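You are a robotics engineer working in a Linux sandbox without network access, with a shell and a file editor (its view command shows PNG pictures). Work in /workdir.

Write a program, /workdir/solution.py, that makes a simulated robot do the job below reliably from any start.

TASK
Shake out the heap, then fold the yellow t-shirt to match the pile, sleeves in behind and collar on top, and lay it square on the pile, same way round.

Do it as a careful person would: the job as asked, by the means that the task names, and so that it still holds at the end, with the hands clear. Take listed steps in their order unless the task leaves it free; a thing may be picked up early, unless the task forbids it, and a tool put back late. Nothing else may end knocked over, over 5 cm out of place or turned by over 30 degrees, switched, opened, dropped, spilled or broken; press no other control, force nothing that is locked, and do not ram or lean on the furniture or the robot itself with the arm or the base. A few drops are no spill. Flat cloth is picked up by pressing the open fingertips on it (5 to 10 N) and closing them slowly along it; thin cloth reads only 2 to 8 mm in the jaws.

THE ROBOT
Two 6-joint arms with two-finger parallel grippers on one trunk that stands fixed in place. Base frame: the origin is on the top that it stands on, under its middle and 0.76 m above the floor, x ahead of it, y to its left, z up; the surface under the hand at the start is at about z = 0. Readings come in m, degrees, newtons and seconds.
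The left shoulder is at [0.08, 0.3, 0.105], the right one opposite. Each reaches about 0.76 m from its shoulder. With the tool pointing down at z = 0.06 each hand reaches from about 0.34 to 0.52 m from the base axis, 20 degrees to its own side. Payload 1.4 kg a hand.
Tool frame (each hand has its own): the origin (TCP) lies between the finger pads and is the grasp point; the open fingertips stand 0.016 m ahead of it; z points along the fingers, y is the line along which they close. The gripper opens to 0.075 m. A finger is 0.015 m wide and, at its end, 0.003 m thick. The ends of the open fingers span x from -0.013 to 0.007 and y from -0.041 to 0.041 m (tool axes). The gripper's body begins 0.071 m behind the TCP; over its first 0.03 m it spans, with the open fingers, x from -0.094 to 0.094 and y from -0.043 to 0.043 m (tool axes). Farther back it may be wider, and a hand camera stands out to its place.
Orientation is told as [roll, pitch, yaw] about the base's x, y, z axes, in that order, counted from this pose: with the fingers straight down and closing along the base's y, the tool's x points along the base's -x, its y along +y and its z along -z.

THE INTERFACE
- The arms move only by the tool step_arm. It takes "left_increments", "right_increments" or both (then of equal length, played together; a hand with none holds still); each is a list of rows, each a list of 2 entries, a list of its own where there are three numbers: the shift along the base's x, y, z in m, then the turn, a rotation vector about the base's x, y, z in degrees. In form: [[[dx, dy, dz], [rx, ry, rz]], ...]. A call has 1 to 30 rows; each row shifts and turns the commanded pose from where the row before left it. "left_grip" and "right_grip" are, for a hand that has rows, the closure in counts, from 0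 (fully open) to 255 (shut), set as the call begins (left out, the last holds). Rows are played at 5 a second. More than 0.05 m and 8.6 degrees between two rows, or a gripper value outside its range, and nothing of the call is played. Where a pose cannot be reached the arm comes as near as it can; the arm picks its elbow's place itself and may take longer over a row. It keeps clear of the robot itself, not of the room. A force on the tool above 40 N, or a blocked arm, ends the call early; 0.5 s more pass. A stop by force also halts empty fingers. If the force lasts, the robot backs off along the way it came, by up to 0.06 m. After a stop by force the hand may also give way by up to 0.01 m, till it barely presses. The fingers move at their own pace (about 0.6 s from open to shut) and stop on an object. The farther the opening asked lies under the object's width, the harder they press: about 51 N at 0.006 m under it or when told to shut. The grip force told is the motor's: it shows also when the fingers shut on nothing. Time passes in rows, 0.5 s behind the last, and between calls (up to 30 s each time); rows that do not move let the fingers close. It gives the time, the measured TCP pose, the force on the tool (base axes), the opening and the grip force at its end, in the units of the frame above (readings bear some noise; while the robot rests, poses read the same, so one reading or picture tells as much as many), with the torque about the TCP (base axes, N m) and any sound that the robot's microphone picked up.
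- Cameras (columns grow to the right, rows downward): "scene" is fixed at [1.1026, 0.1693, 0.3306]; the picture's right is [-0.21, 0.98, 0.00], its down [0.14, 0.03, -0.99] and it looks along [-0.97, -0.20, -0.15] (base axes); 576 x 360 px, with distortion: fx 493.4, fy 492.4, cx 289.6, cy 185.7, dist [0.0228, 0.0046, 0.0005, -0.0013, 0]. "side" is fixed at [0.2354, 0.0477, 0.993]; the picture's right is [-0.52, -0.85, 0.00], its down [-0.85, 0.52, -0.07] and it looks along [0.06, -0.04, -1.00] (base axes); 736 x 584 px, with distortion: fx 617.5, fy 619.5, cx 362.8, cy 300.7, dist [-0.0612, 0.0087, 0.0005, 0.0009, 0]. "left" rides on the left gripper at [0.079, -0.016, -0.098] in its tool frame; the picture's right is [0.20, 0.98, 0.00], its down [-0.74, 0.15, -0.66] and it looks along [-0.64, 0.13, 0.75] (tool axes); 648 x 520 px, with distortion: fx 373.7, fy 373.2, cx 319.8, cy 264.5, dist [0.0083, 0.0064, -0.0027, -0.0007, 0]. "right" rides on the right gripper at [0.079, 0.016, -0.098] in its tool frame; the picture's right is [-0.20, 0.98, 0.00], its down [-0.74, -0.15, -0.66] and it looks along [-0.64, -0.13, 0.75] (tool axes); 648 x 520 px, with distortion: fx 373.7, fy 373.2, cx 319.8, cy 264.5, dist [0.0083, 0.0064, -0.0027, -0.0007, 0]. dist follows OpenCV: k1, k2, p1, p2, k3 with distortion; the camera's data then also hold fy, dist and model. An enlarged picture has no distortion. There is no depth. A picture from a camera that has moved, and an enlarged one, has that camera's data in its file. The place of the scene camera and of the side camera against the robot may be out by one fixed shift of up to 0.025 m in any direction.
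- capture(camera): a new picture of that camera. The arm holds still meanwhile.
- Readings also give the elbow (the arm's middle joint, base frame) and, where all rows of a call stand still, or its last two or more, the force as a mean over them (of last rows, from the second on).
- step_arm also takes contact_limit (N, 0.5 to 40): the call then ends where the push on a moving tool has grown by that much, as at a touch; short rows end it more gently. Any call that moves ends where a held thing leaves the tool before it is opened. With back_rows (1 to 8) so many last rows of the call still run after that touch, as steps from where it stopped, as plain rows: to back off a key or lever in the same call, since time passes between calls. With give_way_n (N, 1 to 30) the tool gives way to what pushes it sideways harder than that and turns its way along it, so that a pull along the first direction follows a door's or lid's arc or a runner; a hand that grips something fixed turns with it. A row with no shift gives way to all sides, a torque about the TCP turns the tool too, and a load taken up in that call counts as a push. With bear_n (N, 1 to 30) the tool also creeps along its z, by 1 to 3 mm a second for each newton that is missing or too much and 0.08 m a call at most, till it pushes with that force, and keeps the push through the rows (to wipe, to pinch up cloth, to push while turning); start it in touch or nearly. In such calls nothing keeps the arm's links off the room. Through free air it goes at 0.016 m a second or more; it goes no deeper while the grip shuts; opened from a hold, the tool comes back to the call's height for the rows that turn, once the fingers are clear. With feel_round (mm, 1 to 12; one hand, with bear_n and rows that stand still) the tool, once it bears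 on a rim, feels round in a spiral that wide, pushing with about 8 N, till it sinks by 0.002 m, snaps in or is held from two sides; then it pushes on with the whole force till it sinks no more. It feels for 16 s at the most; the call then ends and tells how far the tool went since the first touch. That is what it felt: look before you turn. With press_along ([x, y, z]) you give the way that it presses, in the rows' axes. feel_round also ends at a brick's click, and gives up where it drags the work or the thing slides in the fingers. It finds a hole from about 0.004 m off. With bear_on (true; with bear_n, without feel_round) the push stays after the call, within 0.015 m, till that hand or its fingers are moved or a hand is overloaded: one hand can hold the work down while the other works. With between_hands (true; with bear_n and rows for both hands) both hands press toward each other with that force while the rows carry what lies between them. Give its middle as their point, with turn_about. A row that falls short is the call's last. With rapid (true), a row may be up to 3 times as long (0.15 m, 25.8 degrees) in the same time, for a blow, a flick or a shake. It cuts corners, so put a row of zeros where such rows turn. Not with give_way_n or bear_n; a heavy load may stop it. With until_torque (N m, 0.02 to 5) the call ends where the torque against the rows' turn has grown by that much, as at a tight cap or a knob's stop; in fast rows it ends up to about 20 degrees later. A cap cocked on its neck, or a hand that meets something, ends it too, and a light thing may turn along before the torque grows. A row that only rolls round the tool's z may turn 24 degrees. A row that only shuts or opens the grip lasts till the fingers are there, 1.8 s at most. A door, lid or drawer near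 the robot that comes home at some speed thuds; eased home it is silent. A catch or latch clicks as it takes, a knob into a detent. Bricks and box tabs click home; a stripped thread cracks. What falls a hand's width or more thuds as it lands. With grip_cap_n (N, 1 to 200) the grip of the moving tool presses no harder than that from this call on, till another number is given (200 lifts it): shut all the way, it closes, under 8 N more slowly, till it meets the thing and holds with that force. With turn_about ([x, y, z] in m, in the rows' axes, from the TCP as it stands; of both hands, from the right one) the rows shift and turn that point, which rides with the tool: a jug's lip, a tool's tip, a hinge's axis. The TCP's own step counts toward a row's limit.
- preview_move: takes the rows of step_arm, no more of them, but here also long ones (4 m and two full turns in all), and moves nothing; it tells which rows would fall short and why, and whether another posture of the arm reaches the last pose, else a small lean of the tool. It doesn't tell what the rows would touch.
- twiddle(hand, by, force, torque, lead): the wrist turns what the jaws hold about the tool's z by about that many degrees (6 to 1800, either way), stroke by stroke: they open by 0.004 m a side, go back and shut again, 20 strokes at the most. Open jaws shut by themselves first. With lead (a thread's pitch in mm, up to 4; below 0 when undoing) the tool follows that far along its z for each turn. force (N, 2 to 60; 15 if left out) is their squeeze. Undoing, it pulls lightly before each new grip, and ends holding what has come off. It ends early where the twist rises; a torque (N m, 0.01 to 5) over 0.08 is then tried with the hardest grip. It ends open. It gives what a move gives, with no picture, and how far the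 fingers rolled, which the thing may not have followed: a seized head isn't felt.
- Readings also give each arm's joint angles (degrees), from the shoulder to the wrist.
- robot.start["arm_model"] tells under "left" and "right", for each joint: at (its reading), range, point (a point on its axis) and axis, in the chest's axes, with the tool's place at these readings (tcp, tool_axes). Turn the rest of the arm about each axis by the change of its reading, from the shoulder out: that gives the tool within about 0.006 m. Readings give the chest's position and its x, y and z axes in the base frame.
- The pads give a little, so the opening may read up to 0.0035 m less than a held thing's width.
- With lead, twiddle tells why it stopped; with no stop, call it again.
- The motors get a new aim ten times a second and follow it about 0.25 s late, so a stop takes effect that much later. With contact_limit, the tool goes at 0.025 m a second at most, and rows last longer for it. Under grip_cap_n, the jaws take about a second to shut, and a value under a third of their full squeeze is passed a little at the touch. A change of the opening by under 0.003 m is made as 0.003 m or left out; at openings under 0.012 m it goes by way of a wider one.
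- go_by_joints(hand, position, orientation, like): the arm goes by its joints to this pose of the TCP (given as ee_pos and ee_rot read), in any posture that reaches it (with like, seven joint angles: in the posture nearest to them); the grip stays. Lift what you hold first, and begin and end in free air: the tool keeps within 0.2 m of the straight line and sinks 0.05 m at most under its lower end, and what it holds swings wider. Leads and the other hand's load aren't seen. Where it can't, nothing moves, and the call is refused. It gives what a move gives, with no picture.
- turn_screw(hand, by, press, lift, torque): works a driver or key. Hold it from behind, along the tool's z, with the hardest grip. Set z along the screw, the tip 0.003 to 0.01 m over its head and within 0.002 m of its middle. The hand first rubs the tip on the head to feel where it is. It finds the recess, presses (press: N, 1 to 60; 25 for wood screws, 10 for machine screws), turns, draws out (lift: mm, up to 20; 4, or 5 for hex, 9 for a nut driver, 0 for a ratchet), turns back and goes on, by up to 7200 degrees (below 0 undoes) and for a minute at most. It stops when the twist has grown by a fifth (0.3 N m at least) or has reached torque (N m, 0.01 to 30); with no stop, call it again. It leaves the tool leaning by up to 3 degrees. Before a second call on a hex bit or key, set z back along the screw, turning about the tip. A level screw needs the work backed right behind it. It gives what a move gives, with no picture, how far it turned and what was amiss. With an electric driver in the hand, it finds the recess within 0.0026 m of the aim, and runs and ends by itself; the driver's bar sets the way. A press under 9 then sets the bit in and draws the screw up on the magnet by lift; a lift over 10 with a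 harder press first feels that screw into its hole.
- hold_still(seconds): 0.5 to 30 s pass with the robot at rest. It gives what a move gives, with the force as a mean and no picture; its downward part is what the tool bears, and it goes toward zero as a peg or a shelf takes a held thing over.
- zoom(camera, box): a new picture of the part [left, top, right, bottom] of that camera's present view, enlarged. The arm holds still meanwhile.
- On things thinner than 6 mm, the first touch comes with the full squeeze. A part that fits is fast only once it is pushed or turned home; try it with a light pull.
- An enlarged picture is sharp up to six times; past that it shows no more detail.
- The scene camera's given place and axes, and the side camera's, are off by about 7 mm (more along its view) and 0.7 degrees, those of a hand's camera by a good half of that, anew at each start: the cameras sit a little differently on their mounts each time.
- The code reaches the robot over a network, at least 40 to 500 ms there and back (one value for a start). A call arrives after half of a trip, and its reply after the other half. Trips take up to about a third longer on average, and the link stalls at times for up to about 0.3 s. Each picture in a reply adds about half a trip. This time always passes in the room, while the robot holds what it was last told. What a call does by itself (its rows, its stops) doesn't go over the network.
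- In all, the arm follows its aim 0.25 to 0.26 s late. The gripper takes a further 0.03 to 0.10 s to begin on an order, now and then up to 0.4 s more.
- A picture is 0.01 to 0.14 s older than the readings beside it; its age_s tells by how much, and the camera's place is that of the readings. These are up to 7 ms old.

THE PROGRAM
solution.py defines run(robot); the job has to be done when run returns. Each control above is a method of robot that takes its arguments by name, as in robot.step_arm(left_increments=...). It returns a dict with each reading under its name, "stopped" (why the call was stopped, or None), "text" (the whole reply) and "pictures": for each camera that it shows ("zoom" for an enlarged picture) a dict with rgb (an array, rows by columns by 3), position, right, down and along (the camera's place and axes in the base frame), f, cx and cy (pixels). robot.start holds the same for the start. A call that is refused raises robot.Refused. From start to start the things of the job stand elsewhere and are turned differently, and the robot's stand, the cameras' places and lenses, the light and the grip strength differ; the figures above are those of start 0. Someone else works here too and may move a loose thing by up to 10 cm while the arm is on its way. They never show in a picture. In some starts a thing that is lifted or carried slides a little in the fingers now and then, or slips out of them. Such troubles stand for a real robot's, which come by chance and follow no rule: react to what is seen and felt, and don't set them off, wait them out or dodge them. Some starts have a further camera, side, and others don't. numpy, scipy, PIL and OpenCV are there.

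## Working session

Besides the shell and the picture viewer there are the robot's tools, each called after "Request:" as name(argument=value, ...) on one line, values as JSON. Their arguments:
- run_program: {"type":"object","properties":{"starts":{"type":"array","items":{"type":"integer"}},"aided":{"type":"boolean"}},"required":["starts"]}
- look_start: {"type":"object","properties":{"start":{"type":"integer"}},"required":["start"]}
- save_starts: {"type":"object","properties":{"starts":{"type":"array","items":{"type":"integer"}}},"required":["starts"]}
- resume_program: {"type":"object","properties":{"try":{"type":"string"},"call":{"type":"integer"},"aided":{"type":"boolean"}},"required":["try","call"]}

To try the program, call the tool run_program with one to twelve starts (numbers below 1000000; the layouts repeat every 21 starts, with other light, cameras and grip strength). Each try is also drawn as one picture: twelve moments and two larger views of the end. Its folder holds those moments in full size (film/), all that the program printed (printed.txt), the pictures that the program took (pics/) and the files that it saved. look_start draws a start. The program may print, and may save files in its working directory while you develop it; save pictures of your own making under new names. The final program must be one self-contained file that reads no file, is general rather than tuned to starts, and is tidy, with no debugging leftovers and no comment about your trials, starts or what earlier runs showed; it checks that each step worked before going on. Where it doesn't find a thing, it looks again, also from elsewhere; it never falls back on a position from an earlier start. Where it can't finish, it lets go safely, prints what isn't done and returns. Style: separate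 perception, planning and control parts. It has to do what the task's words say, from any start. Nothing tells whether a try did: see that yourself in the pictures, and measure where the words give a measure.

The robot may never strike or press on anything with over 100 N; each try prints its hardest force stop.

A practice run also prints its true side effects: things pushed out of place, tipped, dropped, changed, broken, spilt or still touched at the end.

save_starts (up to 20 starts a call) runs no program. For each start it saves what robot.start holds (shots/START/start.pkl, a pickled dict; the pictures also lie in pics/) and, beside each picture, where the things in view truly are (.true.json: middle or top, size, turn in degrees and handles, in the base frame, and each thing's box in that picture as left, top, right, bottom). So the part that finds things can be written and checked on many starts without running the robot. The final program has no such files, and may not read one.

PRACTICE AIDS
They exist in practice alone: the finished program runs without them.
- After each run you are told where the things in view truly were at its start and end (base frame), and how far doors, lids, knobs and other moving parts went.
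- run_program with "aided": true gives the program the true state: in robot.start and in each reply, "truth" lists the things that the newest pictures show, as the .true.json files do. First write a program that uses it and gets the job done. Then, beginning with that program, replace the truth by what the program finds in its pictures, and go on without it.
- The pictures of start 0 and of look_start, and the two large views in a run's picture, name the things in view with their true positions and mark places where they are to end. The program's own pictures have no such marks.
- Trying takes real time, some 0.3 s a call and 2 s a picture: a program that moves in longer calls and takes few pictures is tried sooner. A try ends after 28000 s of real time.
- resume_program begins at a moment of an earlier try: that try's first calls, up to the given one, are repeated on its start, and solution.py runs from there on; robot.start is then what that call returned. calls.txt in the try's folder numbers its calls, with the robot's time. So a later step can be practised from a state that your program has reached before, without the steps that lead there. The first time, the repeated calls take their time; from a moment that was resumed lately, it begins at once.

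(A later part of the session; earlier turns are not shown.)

```bash
cd /workdir/dev; cat src/z_hooks.py build.py exps/e7.py t13.py plib.py t12.py; cat fake3.py
```

```text
# ---- development hooks (not part of the final program)
import builtins, time as _time, os as _os, pickle as _pickle, traceback as _tb
def print(*a,**k):
    with open('log.txt','a') as f: builtins.print(*a,file=f)
def _r(x,n=3):
    if isinstance(x,Frame): return (_r(x.origin),round(wrap(x.angle),1))
    if isinstance(x,np.ndarray): return np.round(x,n).tolist()
    if isinstance(x,dict): return {k:_r(v,n) for k,v in x.items()}
    if isinstance(x,(tuple,list)): return [_r(v,n) for v in x]
    if isinstance(x,(float,np.floating)): return round(float(x),4)
    return x
class _Spy:
    def __init__(s,robot): s.r=robot; s.start=robot.start; s.Refused=robot.Refused; s.n=0; s.t0=_time.time(); s.truth={}; s.t=0
    def __getattr__(s,k): return getattr(s.r,k)
    def capture(s,camera):
        r=s.r.capture(camera=camera); s.n+=1
        for t in r.get('truth') or []: s.truth[t['name']]=t
        print('[%d] pic %s'%(s.n,camera)); return r
    def step_arm(s,**k):
        l=s.r.step_arm(**k); s.n+=1; s.t=l['time_s']
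        names=[f.name for f in _tb.extract_stack()]; tag=[n for n in names if n in('park','hover','pinch','carry','shake','release','peer','stroke','push')]
        o='[%d] %-7s t=%.1f w=%.0f'%(s.n,tag[-1] if tag else '',l['time_s'],_time.time()-s.t0)
        for h in HANDS:
            if h+'_increments' in k:
                R=Rotation.from_euler('xyz',l[h+'_ee_rot'],degrees=True).as_matrix()@DOWN
                o+=' |%s%d %s %s F%s g%s'%(h[0],len(k[h+'_increments']),_r(np.array(l[h+'_ee_pos'])+R@TIP),[round(v) for v in l[h+'_ee_rot']],[round(v) for v in l[h+'_wrist_force']],l[h+'_grip_width'])
        extra=[x for x in l['text'].split('\n') if x and not x.startswith(('time_s','left_','right_','chest','left joints','right joints','stops so far'))]
        print(o.replace(', ',','),('## '+str(extra)[:400]) if extra else '',('STOPPED '+str(l['stopped'])) if l['stopped'] else ''); return l
def _watch(name,show):
    f=globals()[name]
    def g(*a,**k):
        r=f(*a,**k); print('   ',name,str(show(r,a)).replace(', ',',')); return r
    globals()[name]=g
def _mv(name):
    f=globals()[name]
    def g(*a,**k):
        t=_time.process_time(); r=f(*a,**k); m=r if r is None or isinstance(r,Move) else r[0]
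        print(('    MOVE' if m else '    none'),name[5:]+('-hem' if k.get('by_hem') else ''),'  cpu %.1f'%(_time.process_time()-t),m and str({h[0]:_r(p[[GRIP,RELEASE]],2) for h,p in m.paths.items()}).replace(', ',','))
        return r
    globals()[name]=g
for _n in list(globals()):
    if _n.startswith("plan_"): _mv(_n)
    elif _n.startswith('find_') and _n!='find_folded' or _n in('offset_seen','roomiest'): _watch(_n,lambda r,a:_r(r))
_watch('suited',lambda r,a:(list(r[0]),_r(r[1])))
_watch('best_track',lambda r,a:(a[3],_r(a[4]),_r(r[0]),_r(r[2][-1])))
_look=Eyes.look
def _look2(self,*a,**k):
    sc=_look(self,*a,**k); spy=self.robot; y=spy.truth.get('yellow t-shirt')
    print('    LOOK %d views %d area %.4f centre %s shift %s'%(spy.n,len(sc.views),sc.area,_r(sc.centre),_r(self.shift)), y and 'TRUTH c %s top %s open %s neck %s own %s'%(y['centre'],y['top_z'],y['lies_open'],y['neck'],y['own_corners']))
    im=np.zeros(MAP_SHAPE+(3,),np.uint8); best=np.zeros(MAP_SHAPE)
    for v in sc.views:
        m=np.where(v.laid(v.labels,sc.z)==UNSEEN,0,v.steepness()+(v.name=='side')); b=m>best
        im[b]=v.laid(v.rgb,sc.z,True)[b]; best[b]=m[b]
    cv2.imwrite('map_%03d.png'%spy.n,im[...,::-1]); np.savez_compressed('lab_%03d.npz'%spy.n,labels=sc.labels,z=sc.z,room=self.room.labels)
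    if spy.t>MAX_T: raise Unfinished('dev time limit')
    return sc
Eyes.look=_look2
_rel=Arms.release
def _rel2(self,hands):
    spy=self.robot
    if PRE_SIDE and 'side' in spy.start['pictures']:
        v=View('side',spy.capture('side')['pictures']['side']); cv2.imwrite('pre_%03d.png'%spy.n,v.laid(v.rgb,CLOTH_Z,True)[...,::-1])
    if PRE_SCENE: spy.capture('scene')
    return _rel(self,hands)
Arms.release=_rel2
_shk=Arms.shake
def _shk2(self,hands):
    r=_shk(self,hands)
    if PRE_SCENE: self.robot.capture('scene')
    return r
Arms.shake=_shk2
PRE_SCENE=True; PRE_SIDE=False
MAX_T=1e9
_run=run
def run(robot):
    robot.start.setdefault('pictures',{})
    key='scene' in robot.start['pictures'] and str(robot.start['left_ee_pos'])+str(robot.start['right_ee_pos'])+str(np.round(robot.start['pictures']['scene']['position'],4).tolist())
    v=VARIANTS.get(key,{}); globals().update(v); print('variant',v,_os.getcwd())
    spy=_Spy(robot)
    try: _run(spy)
    except Exception: print(_tb.format_exc())
    for cam in ('scene',): spy.capture(cam)
    print('END',_r({k:{a:b for a,b in t.items() if a!='box'} for k,t in spy.truth.items() if 'shirt' in k}))
"""build.py [variants.py] [exps/x.py]: dev build with hooks; build.py final: clean build"""
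import sys,glob,numpy as np
from common import load
src=''.join(open(f).read() for f in sorted(glob.glob('/workdir/dev/src/[a-e]_*.py')))
if sys.argv[1:]!=['final']:
    V={}; extra=''
    for a in sys.argv[1:]:
        if a.startswith('exps/'): extra+=open(a).read(); continue
        g={}; exec(open(a).read(),g)
        for s,v in g['V'].items():
            st=load(s); V[str(st['left_ee_pos'])+str(st['right_ee_pos'])+str(np.round(st['pictures']['scene']['position'],4).tolist())]=v
        assert len(V)==len(g['V'])
    src+=open('/workdir/dev/src/z_hooks.py').read()+'VARIANTS=%r\n'%V+extra
open('/workdir/solution.py','w').write(src)
def begin(robot,z=CLOTH_Z,shift=(0,0)):
    job=Job(robot); job.eyes.shift=vec(*shift); job.scene=job.eyes.look(z,survey=True); return job
def _run(robot):
    global TUCK_HEM,QUICK_PINCH
    job=begin(robot,shift=(0.008,0.0))
    laid=find_laid(job.scene,find_collar(job.scene))
    for side,hem,quick in ((1,0.05,0),(-1,0.05,0.008)):
        TUCK_HEM,QUICK_PINCH=hem,quick
        plan=plan_tuck(job.scene,job.room,laid,[side]); job.perform(plan[0])
        laid=find_laid(job.scene,find_collar(job.scene,plan[1]))
from t12 import *
Edge = namedtuple("Edge", "merit ends inward")
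def straight_edges(scene):
    """The straight stretches of the silhouette's border, each with how like the hem it is."""
    border, shade = smooth_border(scene), shade_of(scene.light, scene.shirt)
    inward = inward_along(scene, border)
    polygon = cv2.approxPolyDP(border.astype(np.float32), 0.006, True)[:, 0]
    edges = []
    for first, last in itertools.permutations([norm(border - p).argmin() for p in polygon], 2):
        index = (first + np.arange((last - first) % len(border) + 1)) % len(border)
        ends = border[[first, last]]
        length, chord = norm(ends[1] - ends[0]), Frame(ends[0], angle_of(ends[1] - ends[0]))
        crooked = np.abs(chord.local(border[index])[:, 1]).max()
        if not 0.2 < length < 0.36 or crooked > 0.03 or len(index) * CELL > 1.2 * length:
            continue
        into = chord.axes[1] * np.sign(inward[index].sum(0) @ chord.axes[1])
        beyond = border[[first - 18, (last + 18) % len(border)]] - ends
        turns = np.degrees(np.arctan2(beyond @ into, (beyond @ chord.axes[0]) * (-1, 1)))
        stitch = max(np.median(sample(shade, border[index[5:-5]] + d * into)) for d in (0.009, 0.0105, 0.012, 0.0135))
        merit = (np.clip(turns / 80, -1, 1).sum() - abs(length - 0.29) / 0.2 - crooked / 0.04
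                 + 0.5 * np.clip(stitch / 0.02, 0, 1))
        edges.append(Edge(merit, ends, into))
    return edges
def find_hem(scene, collar):
    def merit(edge):
        if collar is None: return edge.merit
        u,t=collar.frame.local(edge.ends.mean(0))
        return edge.merit + np.clip((u-0.27)/0.08,-2,0.5)
    return max((e._replace(merit=merit(e)) for e in straight_edges(scene)),default=None,key=lambda e:e.merit)
if __name__=='__main__':
    ims=[];P=[]
    for f in sorted(glob.glob('../runs/021_*/map*.png')+glob.glob('../runs/010_*/map*.png')+glob.glob('../runs/009_*/map*.png')+glob.glob('../runs/008_*/map*.png')):
        n=int(f[-7:-4]); L=open(f.rsplit('/',1)[0]+'/log.txt').read().split('LOOK %d '%n)[0].split('LOOK')[-1]
        if 'shake' not in L or 'carry' not in L: continue
        sc=scene_of(f)
        if sc.shirt is None or sc.area>0.2: continue
        c=find_collar(sc); c=c if c.merit>COLLAR_SHOWS else None
        e=find_hem(sc,c); im=sc.views[0].rgb.copy()
        if e: dots(im,e.ends,(255,0,0),5)
        if c: dots(im,c.frame.origin,(0,255,0) if c.front>FRONT_SHOWS else (0,0,255),5)
        m=e.merit if e else -9
        im=cv2.resize(crop(im,(0.03,0.68),(-0.36,0.29)),(133,133),interpolation=cv2.INTER_AREA); cv2.putText(im,'%.2f %.0f'%(m,sc.area*1000),(2,14),0,0.45,(0,0,255),1); ims.append((-m,im))
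    ims.sort(key=lambda r:r[0]); print(len(ims)); save('m.png',sheet([i for m,i in ims][:132],12))
import sys,glob,json,time
sys.path.insert(0,'/workdir/dev')
from common import *
for f in sorted(glob.glob('/workdir/dev/src/[a-e]_*.py')): exec(compile(open(f).read(),f,'exec'))
def canvas(scene,z=0.004):
    im=np.zeros(MAP_SHAPE+(3,),np.uint8); best=np.zeros(MAP_SHAPE)
    for v in scene.views:
        m=np.where(v.laid(v.labels,z)==UNSEEN,0,v.steepness()+(v.name=='side')); b=m>best
        im[b]=v.laid(v.rgb,z,True)[b]; best[b]=m[b]
    return im
def dots(im,pts,c,r=1):
    for p in np.atleast_2d(pts):
        q=cell_of(p[:2]); cv2.circle(im,(int(round(q[1])),int(round(q[0]))),r,c,-1)
def crop(im,xr,yr):
    a=cell_of((xr[0],yr[0])).astype(int); b=cell_of((xr[1],yr[1])).astype(int)
    a=np.maximum(a,0); return np.ascontiguousarray(im[a[0]:b[0],a[1]:b[1]][::-1,::-1])
PAL=np.array([[0,0,0],[150,90,40],[200,200,200],[255,220,0],[0,80,255],[0,160,0]],np.uint8)
from plib import *
class V:
    name='side'
    def __init__(s,f): s.rgb=cv2.imread(f)[...,::-1].copy(); s.labels=classify(s.rgb); s.labels[s.rgb.sum(2)==0]=UNSEEN
    def laid(s,im,z,smooth=False): return im
    def steepness(s): return np.ones(MAP_SHAPE)
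def scene_of(f,z=0.004): return Scene([V(f)],vec(0.3,0),z)
if __name__=='__main__':
    ims=[]
    for f in sorted(glob.glob('../runs/010_*/map*.png')+glob.glob('../runs/009_*/map*.png')):
        sc=scene_of(f)
        if sc.shirt is None or sc.area<0.075: continue
        h=find_hem(sc); im=sc.views[0].rgb.copy(); dots(im,h.frame.world(HEM_OUTLINE),(255,0,0)); im=cv2.resize(crop(im,(0.05,0.7),(-0.36,0.29)),(133,133),interpolation=cv2.INTER_AREA); cv2.putText(im,'%.1f'%(h.misfit*1000),(2,14),0,0.5,(0,0,255),2); ims.append((h.misfit,im))
    ims.sort(key=lambda r:r[0]); print(len(ims)); save('m.png',sheet([i for m,i in ims if m>0.0015][:72],12))
"""stand-in: kinematic arms (every row checked) and a drawn cloth.  fake3.py STARTS [noside] [K=V ...]"""
import sys,os,importlib.util,numpy as np,cv2
sys.path.insert(0,'/workdir/dev')
from common import *
from layouts import layout
A=np.array
def module():
    sp=importlib.util.spec_from_file_location('sol','/workdir/solution.py'); m=importlib.util.module_from_spec(sp); sp.loader.exec_module(m); return m
m=module(); RES=0.0015; ORG=A([-0.3,-0.9]); SH=(900,1200)
def px(p): return np.round(((A(p)-ORG)/RES)[...,::-1]*16).astype(np.int32)
def fill(im,p,c): cv2.fillPoly(im,[px(p)],c,cv2.LINE_8,4)
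def line(im,p,c,w=2): cv2.polylines(im,[px(p)],False,c,w,cv2.LINE_AA,4)
YEL=(185,140,35,255); DARK=(160,120,30,255); an=np.radians(np.linspace(-80,80,30))
FRONT=np.c_[0.06*np.cos(an),0.062*np.sin(an)]; SEAM=m.mirrored(m.TOP_EDGE[:3])+(0.012,0)
def move(im,F0,F1,flip=1):
    src=A([[0,0],[0.1,0],[0,0.1]]); M=cv2.getAffineTransform(np.float32(px(F0.world(src))/16),np.float32(px(F1.world(src*(flip,1)))/16))
    return cv2.warpAffine(im,M,SH[::-1],flags=cv2.INTER_NEAREST)
GRID=np.moveaxis(np.indices(SH),0,-1)*RES+ORG
class F:
    class Refused(Exception): pass
    def __init__(s,n,side=True):
        s.start=load(n); s.st=dict(s.start,text='',stopped=None); s.bad=[]; s.path=None; s.z=0.004; s.acts=[]
        if not side: s.start['pictures'].pop('side')
        tp,T=layout(n%21); tp=layout(0)[0]+0.02 if tp is None else tp; s.bg=np.zeros(SH+(4,),np.uint8); s.bg[:]=(150,125,95,255); fill(s.bg,tp,(160,162,168,255))
        b=T.get('folded blue t-shirt') or dict(centre=[0.75,0.02],yaw=169); s.pf=m.Frame(m.Frame(b['centre'][:2],b['yaw']-90).world((-0.1115,0)),b['yaw']-90)
        s.pile=np.zeros_like(s.bg); fill(s.pile,s.pf.world(m.FOLDED_OUTLINE),(70,115,160,255)); line(s.pile,s.pf.world(FRONT),(58,98,138,255),5)
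        p=load(n)['pictures']['side']; uv=project(p,np.dstack([GRID,np.full(SH,0.004)])).astype(np.float32)
        ye=(cv2.remap(m.classify(p['rgb']),uv[...,0],uv[...,1],cv2.INTER_NEAREST)==m.SHIRT)&(m.norm(GRID-T['yellow t-shirt']['centre'][:2])<0.17)
        s.cloth=np.zeros_like(s.bg); s.cloth[m.closed(ye,3)]=YEL
    def pose(s,h,st=None):
        st=st or s.st; R=m.Rotation.from_euler('xyz',st[h+'_ee_rot'],degrees=True).as_matrix()@m.DOWN; return A(st[h+'_ee_pos'])+R@m.TIP,R
    def preview_move(s,**k): return {'text':'every row is in reach'}
    def step_arm(s,**k):
        f=3 if k.get('rapid') else 1; st=dict(s.st); lens=set(); notes=[]; hands=[h for h in m.HANDS if h+'_increments' in k]
        if s.path and any(k.get(h+'_grip',255)<250 for h in hands): s.act(s.path); s.path=None
        for h in hands:
            rows=k[h+'_increments']; assert 1<=len(rows)<=30; lens.add(len(rows))
            p=A(st[h+'_ee_pos']); R=s.pose(h)[1]; q0=m.joints_for(h,p+R@m.TIP,R)[0]
            if 'bear_n' in k and h+'_grip' not in k: p=p-A([0,0,0.009])
            for i,(d,w) in enumerate(rows):
                assert np.linalg.norm(d)<=0.05*f and np.linalg.norm(w)<=8.6*f,(d,w)
                p=p+d; R=m.Rotation.from_rotvec(w,degrees=True).as_matrix()@R; tip=p+R@m.TIP; q,mg=m.joints_for(h,tip,R)
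                crowd=m.strain(h,tip,R)-max(4-mg,0)
                if mg<-1.5 or np.abs(q-q0).max()>24*min(f,1.7) or crowd>(4 if tip[2]<0.16 else 14): notes.append('%s row %d %s margin %.0f jump %.0f crowd %.0f'%(h[0],i,tip.round(2),mg,np.abs(q-q0).max(),crowd))
                q0=q
                if s.path is not None and h in s.path: s.path[h].append(tip)
            st[h+'_ee_pos']=p.round(4).tolist(); st[h+'_ee_rot']=m.Rotation.from_matrix(R@m.DOWN.T).as_euler('xyz',degrees=True).round(2).tolist()
            if h+'_grip' in k: st[h+'_grip_width']=round(max(0.004*('bear_n' in k),0.075*(1-k[h+'_grip']/255)),4)
        if 'bear_n' in k and any(k.get(h+'_grip')==255 for h in hands): s.path={h:[s.pose(h,st)[0]] for h in hands}
        assert len(lens)==1
        st['time_s']+=lens.pop()*0.2+0.8; st['text']=' '.join(notes[:1]+notes[1:][-1:]); s.st=st
        if notes: s.bad.append((len(s.acts),len(notes),notes[len(notes)//2]))
        return st
    def act(s,path):
        P=np.mean([A(v) for v in path.values()],0); top=P[:,2].max(); a,b=P[0,:2],P[-1,:2]; back=m.angle_of(P[-6,:2]-b) if len(P)>6 else 0
        span=m.norm(path['left'][0]-path['right'][0]) if len(path)==2 else 0
        def package(G):
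            s.G=G; s.cloth[:]=0; fill(s.cloth,G.world(m.FOLDED_OUTLINE),YEL); line(s.cloth,G.world(FRONT),DARK,5); line(s.cloth,G.world(SEAM),DARK)
        if top>0.42 and len(path)==1:
            s.acts.append('draw'); s.G=G=m.Frame(m.Frame(b,back).world((0.215,0.085)),back-90); s.cloth[:]=0
            fill(s.cloth,G.world(m.mirrored(m.TOP_EDGE+[(0.09,0.23),(0.16,0.2),(0.16,0)])),YEL); line(s.cloth,G.world(SEAM),DARK)
        elif top>0.42:
            hem=m.norm(a-s.G.origin)>0.3; s.acts.append('hem' if hem else 'shake'); s.cloth[:]=0
            s.G=G=m.Frame(m.Frame(b,back).world((0.425,0)),back+180) if hem else m.Frame(m.Frame(b,back).world((-0.05,0)),back)
            O=m.SHIRT_OUTLINE.copy(); O[:,1]=O[:,1].clip(-0.19,0.19); O[:,0]=O[:,0].clip(0,0.435 if hem else 1)
            fill(s.cloth,G.world(O),YEL); line(s.cloth,G.world(SEAM),DARK); s.acts.append(str((G.origin.round(2).tolist(),round(m.wrap(G.angle)))))
            if hem: line(s.cloth,G.world(FRONT),(140,105,25,255),5)
        elif span>0.25:
            s.acts.append('tuck'); t=s.G.local(a)[1]; s.cloth[s.G.local(GRID)[...,1]*np.sign(t)>abs(t)+0.006]=0
            G=m.Frame(s.G.origin+b-a,s.G.angle); s.cloth=move(s.cloth,s.G,G); s.G=G
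        elif span:
            s.acts.append('halve'); package(m.Frame(s.G.origin+b-a,s.G.angle)); s.z=0.013
        else:
            c=s.G.world((0.1115,0)); turn=m.trailed(a-c,P[None,:,:2])[0][0,-1]*1.05; G=m.Frame((0,0),s.G.angle+turn); package(m.Frame(b-G.world(s.G.local(a)),G.angle)); s.z=0.055
            s.acts.append('drag'+str((s.G.local(a*0+b).round(2).tolist(),round(turn),(s.pf.local(s.G.world((0.1115,0)))-(0.1115,0)).round(3).tolist(),round(m.wrap(s.G.angle-s.pf.angle)))))
    def capture(s,camera):
        if camera in m.HANDS:
            sg=m.SIDE[camera]; R=s.pose(camera)[1]; ax=A([[0.20*sg,0.98,0],[-0.74,0.15*sg,-0.66],[-0.64,0.13*sg,0.75]]); U,_,V=np.linalg.svd(ax); ax=U@V@R.T
            p=dict(position=A(s.st[camera+'_ee_pos'])+R@[0.079,-0.016*sg,-0.098],right=ax[0],down=ax[1],along=ax[2],f=373.7,cx=320,cy=264); size=(648,520)
        else: p=dict(s.start['pictures'][camera],dist=None); p['fy']=p['f']; size=p['rgb'].shape[1::-1]
        X,Y=np.meshgrid(np.arange(size[0]),np.arange(size[1])); d=np.dstack([(X-p['cx'])/p['f'],(Y-p['cy'])/p['f'],np.ones(X.shape)])@A([p['right'],p['down'],p['along']])
        out=np.zeros(size[::-1]+(3,),np.uint8); out[:]=(150,125,95)
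        for z,layer in sorted([(0,s.bg),(0.038,s.pile),(s.z,s.cloth)],key=lambda l:l[0]):
            W=A(p['position'])+d*((z-p['position'][2])/np.minimum(d[...,2:],-0.01)); uv=((W[...,:2]+((0.008,-0.005) if camera=='side' else 0)-ORG)/RES).astype(np.float32)
            im=cv2.remap(layer,uv[...,1],uv[...,0],cv2.INTER_NEAREST); out[im[...,3]>0]=im[im[...,3]>0][:,:3]
        p['rgb']=out; return dict(s.st,pictures={camera:p})
if __name__=='__main__':
    for n in eval('['+sys.argv[1]+']'):
        d=f'/workdir/runs/fk_start{n}'; os.system(f'rm -rf {d}; mkdir -p {d}'); os.chdir(d); m=module(); f=F(n,'noside' not in sys.argv)
        for kv in sys.argv[2:]:
            if '=' in kv: setattr(m,kv.split('=')[0],eval(kv.split('=')[1])); m.VARIANTS={}
        m.run(f); log=open('log.txt').read()
        print(n,'t=%.0f'%f.st['time_s'],' '.join(f.acts),[l for l in log.split('\n') if 'Not done' in l or 'Error' in l])
        for b in f.bad[:4]: print('      ',b)
```

```bash
cd /workdir/dev; cat story.py crop.py; ls ../runs | grep -E '^02[12]'; for s in $(ls -d ../runs/021_*); do echo $s $(grep -E 'MOVE' $s/log.txt | awk '{print $2}' | tr '\n' ' '); done
```

```text
"""story.py RUN STARTS [W] [box] [from]: one row of maps per start, each labelled with the move that led to it"""
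import sys,glob,re
from common import *
run=sys.argv[1]; starts=sys.argv[2].split(',') if sys.argv[2]!='all' else sorted([d.split('start')[1] for d in glob.glob(f'../runs/{run}_start*')],key=int)
W=int(sys.argv[3]) if len(sys.argv)>3 else 200; x0,x1,y0,y1=eval(sys.argv[4]) if len(sys.argv)>4 and sys.argv[4] else (0.08,0.68,-0.36,0.28)
sel=eval(sys.argv[5]) if len(sys.argv)>5 else slice(1,None); cols=1600//W; rows=[]
for s in starts:
    d=f'../runs/{run}_start{s}'; lab={}; last=''
    for l in open(d+'/log.txt'):
        m=re.match(r'\s+plan_(\w+) \((\[.*?\]),(None)?',l)
        if m and not m[3]: last=m[1][:5]+re.sub(r"[\[\]']",'',m[2])
        m=re.match(r'\s+MOVE (\S*)',l)
        if m: last=m[1]
        m=re.match(r'\s+LOOK (\d+)',l)
        if m: lab[int(m[1])]=last; last=''
    ims=[]
    for f in sorted(glob.glob(d+'/map_*.png'))[sel]:
        im=rd(f)[int((x0+0.1)/0.002):int((x1+0.1)/0.002),int((y0+0.7)/0.002):int((y1+0.7)/0.002)][::-1,::-1]; n=int(f[-7:-4])
        im=cv2.resize(im,(W,int(W*im.shape[0]/im.shape[1])),interpolation=cv2.INTER_AREA if W<im.shape[1] else cv2.INTER_CUBIC); cv2.putText(im,f'{s}:{n} {lab.get(n,"")}',(2,12),0,0.45,(255,0,0),1); ims.append(im)
    if not ims: continue
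    if len(sys.argv)>6: rows+=ims
    else: rows+=ims+[np.zeros_like(ims[0])]*(-len(ims)%cols)
out=sheet(rows,cols); save('m.png',out); print(out.shape)
"""crop.py RUN W box S:N,N ... : enlarged maps"""
import sys,glob
from common import *
run=sys.argv[1]; W=int(sys.argv[2]); x0,x1,y0,y1=eval(sys.argv[3]) if sys.argv[3] else (0.06,0.66,-0.34,0.26); ims=[]
for a in sys.argv[4:]:
    s,ns=a.split(':'); r=run
    if '/' in s: r,s=s.split('/')
    fs=sorted(glob.glob(f'../runs/{r}_start{s}/map_*.png'))
    for n in ns.split(','):
        f=fs[int(n)] if n[0]=='-' else f'../runs/{r}_start{s}/map_{int(n):03d}.png'
        im=rd(f)[int((x0+0.1)/0.002):int((x1+0.1)/0.002),int((y0+0.7)/0.002):int((y1+0.7)/0.002)][::-1,::-1]
        im=cv2.resize(im,(W,int(W*im.shape[0]/im.shape[1])),interpolation=cv2.INTER_CUBIC)
        m=im.astype(np.float32); im=np.clip(m*215/np.percentile(m,99),0,255).astype(np.uint8).copy()
        cv2.putText(im,f'{s}:{f[-7:-4]}',(2,14),0,0.5,(255,0,0),1); ims.append(im)
out=sheet(ims,1600//W); save('m.png',out); print(out.shape)
021_start0
021_start10
021_start11
021_start13
021_start17
021_start18
021_start19
021_start2
021_start4
021_start5
021_start6
021_start7
022_start5
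../runs/021_start0 draw shake shake shake shake shake shake shake draw shake
../runs/021_start10 draw shake shake shake shake shake-hem shake-hem tuck
../runs/021_start11 draw shake shake shake draw shake shake-hem
../runs/021_start13 draw shake shake shake shake shake shake shake
../runs/021_start17 draw shake shake-hem tuck tuck tuck tuck tuck halving drag drag drag
../runs/021_start18 draw shake draw shake shake draw shake shake
../runs/021_start19 draw shake shake-hem tuck tuck
../runs/021_start2 draw shake shake-hem shake shake-hem tuck
../runs/021_start4 draw shake shake-hem shake-hem draw draw shake shake-hem
../runs/021_start5 draw shake shake-hem tuck tuck tuck
../runs/021_start6 draw shake shake-hem tuck tuck
../runs/021_start7 draw shake shake-hem shake-hem shake tuck tuck tuck
```

```bash
cd /workdir/dev; python3 story.py 021 all 200 "" "slice(1,9)"
```

```text
(2232, 1600, 3)
```

View /workdir/dev/out/m.png

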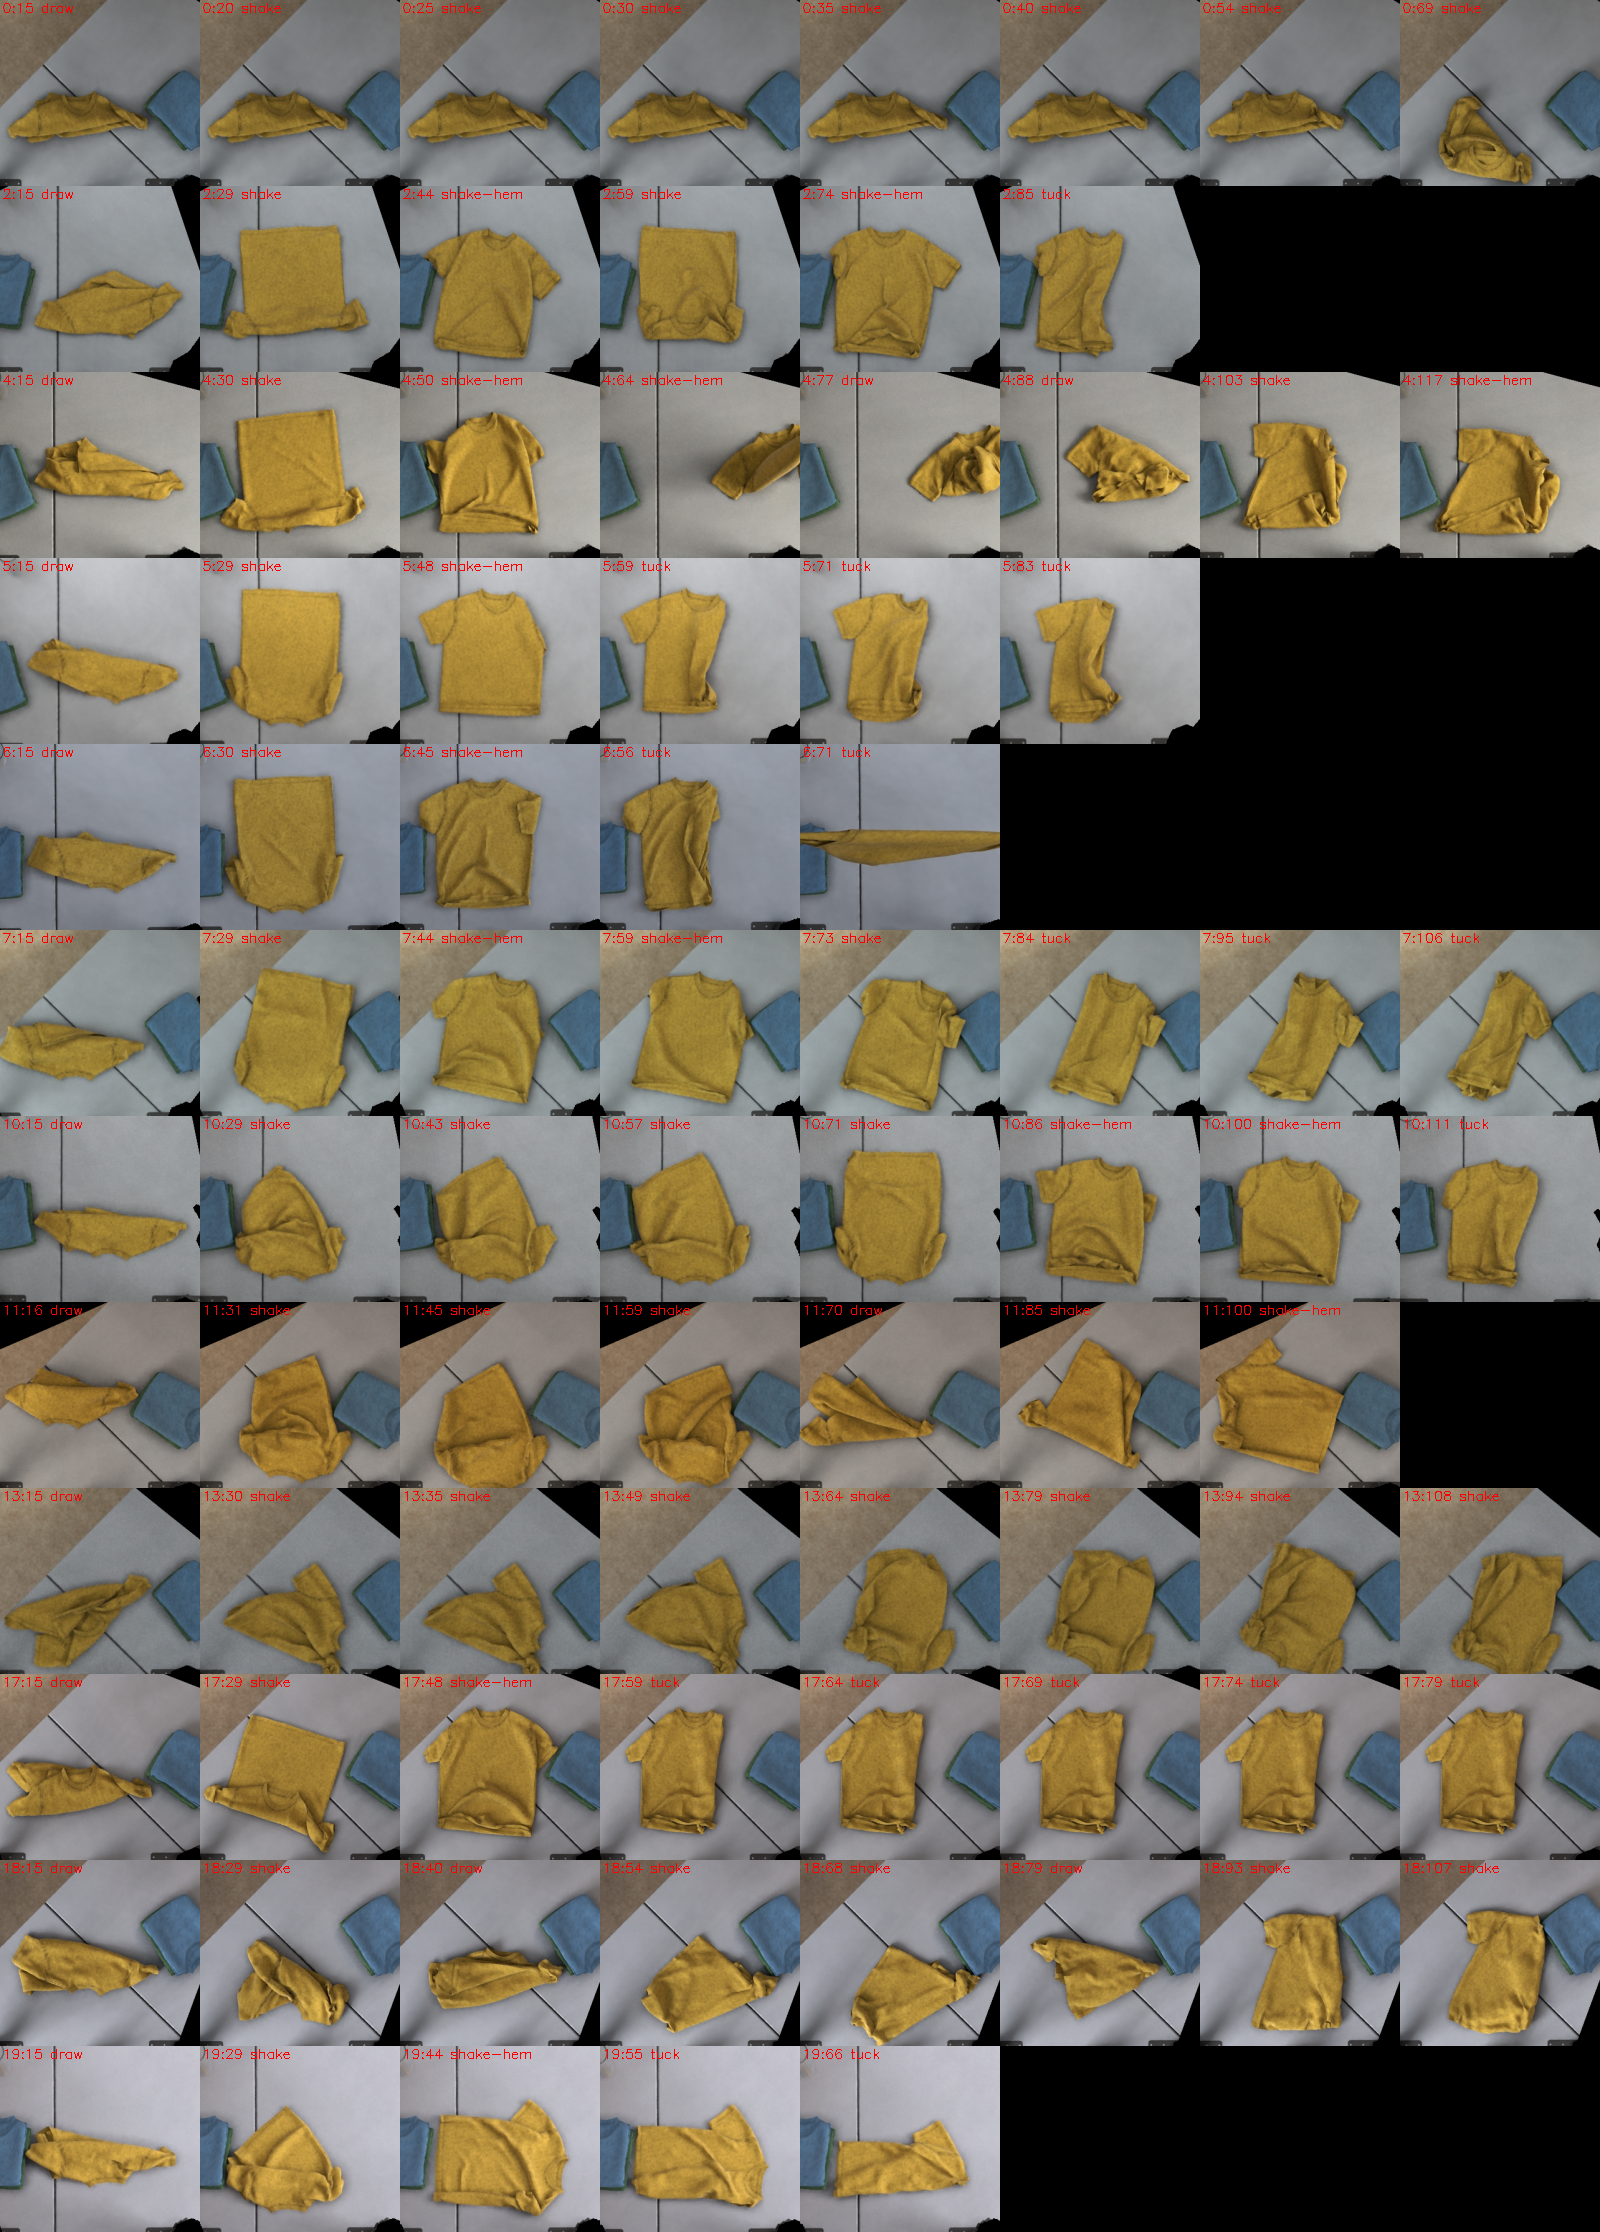

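```bash
cd /workdir/dev; ls ../runs/016_*/ ../runs/022_*/ | head -60; grep -E 'LOOK|END|MOVE' ../runs/016_*/log.txt | cut -c1-420; grep -E 'LOOK|END|MOVE' ../runs/022_*/log.txt | cut -c1-300; python3 crop.py 022 400 "" 5:-3,-2,-1 016/$(ls -d ../runs/016_* | sed 's/.*start//'):-1
```

```text
../runs/016_start2/:
calls.txt
film
film.png
log.txt
map_001.png
map_017.png
map_033.png
map_049.png
pics
printed.txt
solution.py

../runs/022_start5/:
calls.txt
film
film.png
lab_003.npz
lab_015.npz
lab_026.npz
log.txt
map_003.png
map_015.png
map_026.png
pics
printed.txt
solution.py
    LOOK 1 views 1 area 0.1307 centre [0.367, -0.045] shift [-0.01, -0.003] TRUTH c [0.345, -0.043, 0.006] top 0.027 open 0.85 neck [0.152, -0.037, 0.002]
    LOOK 17 views 1 area 0.1076 centre [0.371, -0.065] shift [-0.006, -0.005] TRUTH c [0.347, -0.051, 0.006] top 0.025 open 0.7 neck [0.154, -0.029, 0.002]
    LOOK 33 views 1 area 0.0796 centre [0.371, -0.036] shift [-0.008, -0.006] TRUTH c [0.348, -0.032, 0.008] top 0.025 open 0.53 neck [0.16, -0.041, 0.002]
    LOOK 49 views 1 area 0.0453 centre [0.311, -0.037] shift [-0.008, -0.005] TRUTH c [0.312, -0.032, 0.016] top 0.043 open 0.29 neck [0.203, -0.038, 0.002]
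END {'yellow t-shirt': {'name': 'yellow t-shirt', 'centre': [0.312, -0.032, 0.016], 'corners': [[0.212, -0.144, 0.009], [0.397, -0.117, 0.021], [0.405, 0.058, 0.029], [0.212, 0.073, 0.009]], 'top_z': 0.043, 'own_corners': [[0.233, 0.006, 0.008], [0.231, -0.083, 0.008], [0.253, -0.031, 0.007], [0.263, -0.027, 0.005]], 'lies_open': 0.29, 'neck': [0.203, -0.038, 0.002]}, 'folded blue t-shirt': {'name': 'folded blue t-sh
    LOOK 3 views 1 area 0.1237 centre [0.361, -0.009] shift [0.008, 0.0] TRUTH c [0.364, -0.015, 0.005] top 0.027 open 0.83 neck [0.558, -0.033, 0.004] own [[0.209, 0.149, 0.009], [0.202, -0.162, 0.016], [0.401, -0.165, 0.001], [0.496, 0.207, 0.006]]
    MOVE tuck   cpu 2.0 {'r': [[0.51,-0.11,0.0,-2.87,32.01,-0.02],[0.52,-0.14,0.01,-12.09,17.67,33.3]],'l': [[0.22,-0.1,0.0,-3.6,12.57,-0.13],[0.2,-0.12,0.01,-3.93,10.14,-14.1]]}
    LOOK 15 views 1 area 0.0995 centre [0.364, -0.018] shift [0.014, -0.002] TRUTH c [0.357, -0.029, 0.007] top 0.032 open 0.68 neck [0.546, -0.07, 0.009] own [[0.199, 0.108, 0.012], [0.214, -0.105, 0.002], [0.432, -0.048, 0.011], [0.478, 0.172, 0.01]]
    MOVE tuck   cpu 1.5 {'l': [[0.49,0.12,0.0,9.77,25.08,-0.13],[0.49,0.15,0.01,20.91,15.79,-36.26]],'r': [[0.21,0.07,0.0,11.18,14.38,-0.07],[0.2,0.1,0.01,10.2,7.32,1.65]]}
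    LOOK 26 views 1 area 0.0979 centre [0.359, -0.001] shift [0.016, 0.004] TRUTH c [0.355, -0.013, 0.007] top 0.031 open 0.67 neck [0.542, -0.056, 0.004] own [[0.176, 0.136, 0.021], [0.213, -0.097, 0.002], [0.429, -0.039, 0.009], [0.478, 0.173, 0.003]]
END {'yellow t-shirt': {'name': 'yellow t-shirt', 'centre': [0.355, -0.013, 0.007], 'corners': [[0.155, -0.105, 0.013], [0.553, -0.107, 0.004], [0.487, 0.165, 0.003], [0.169, 0.13, 0.013]], 'top_z': 0.031, 'own_corners': [[0.176, 0.136, 0.021], [0.213, -0.097, 0.002], [0.429, -0.039, 0.009], [0.478,
(398, 1600, 3)
```

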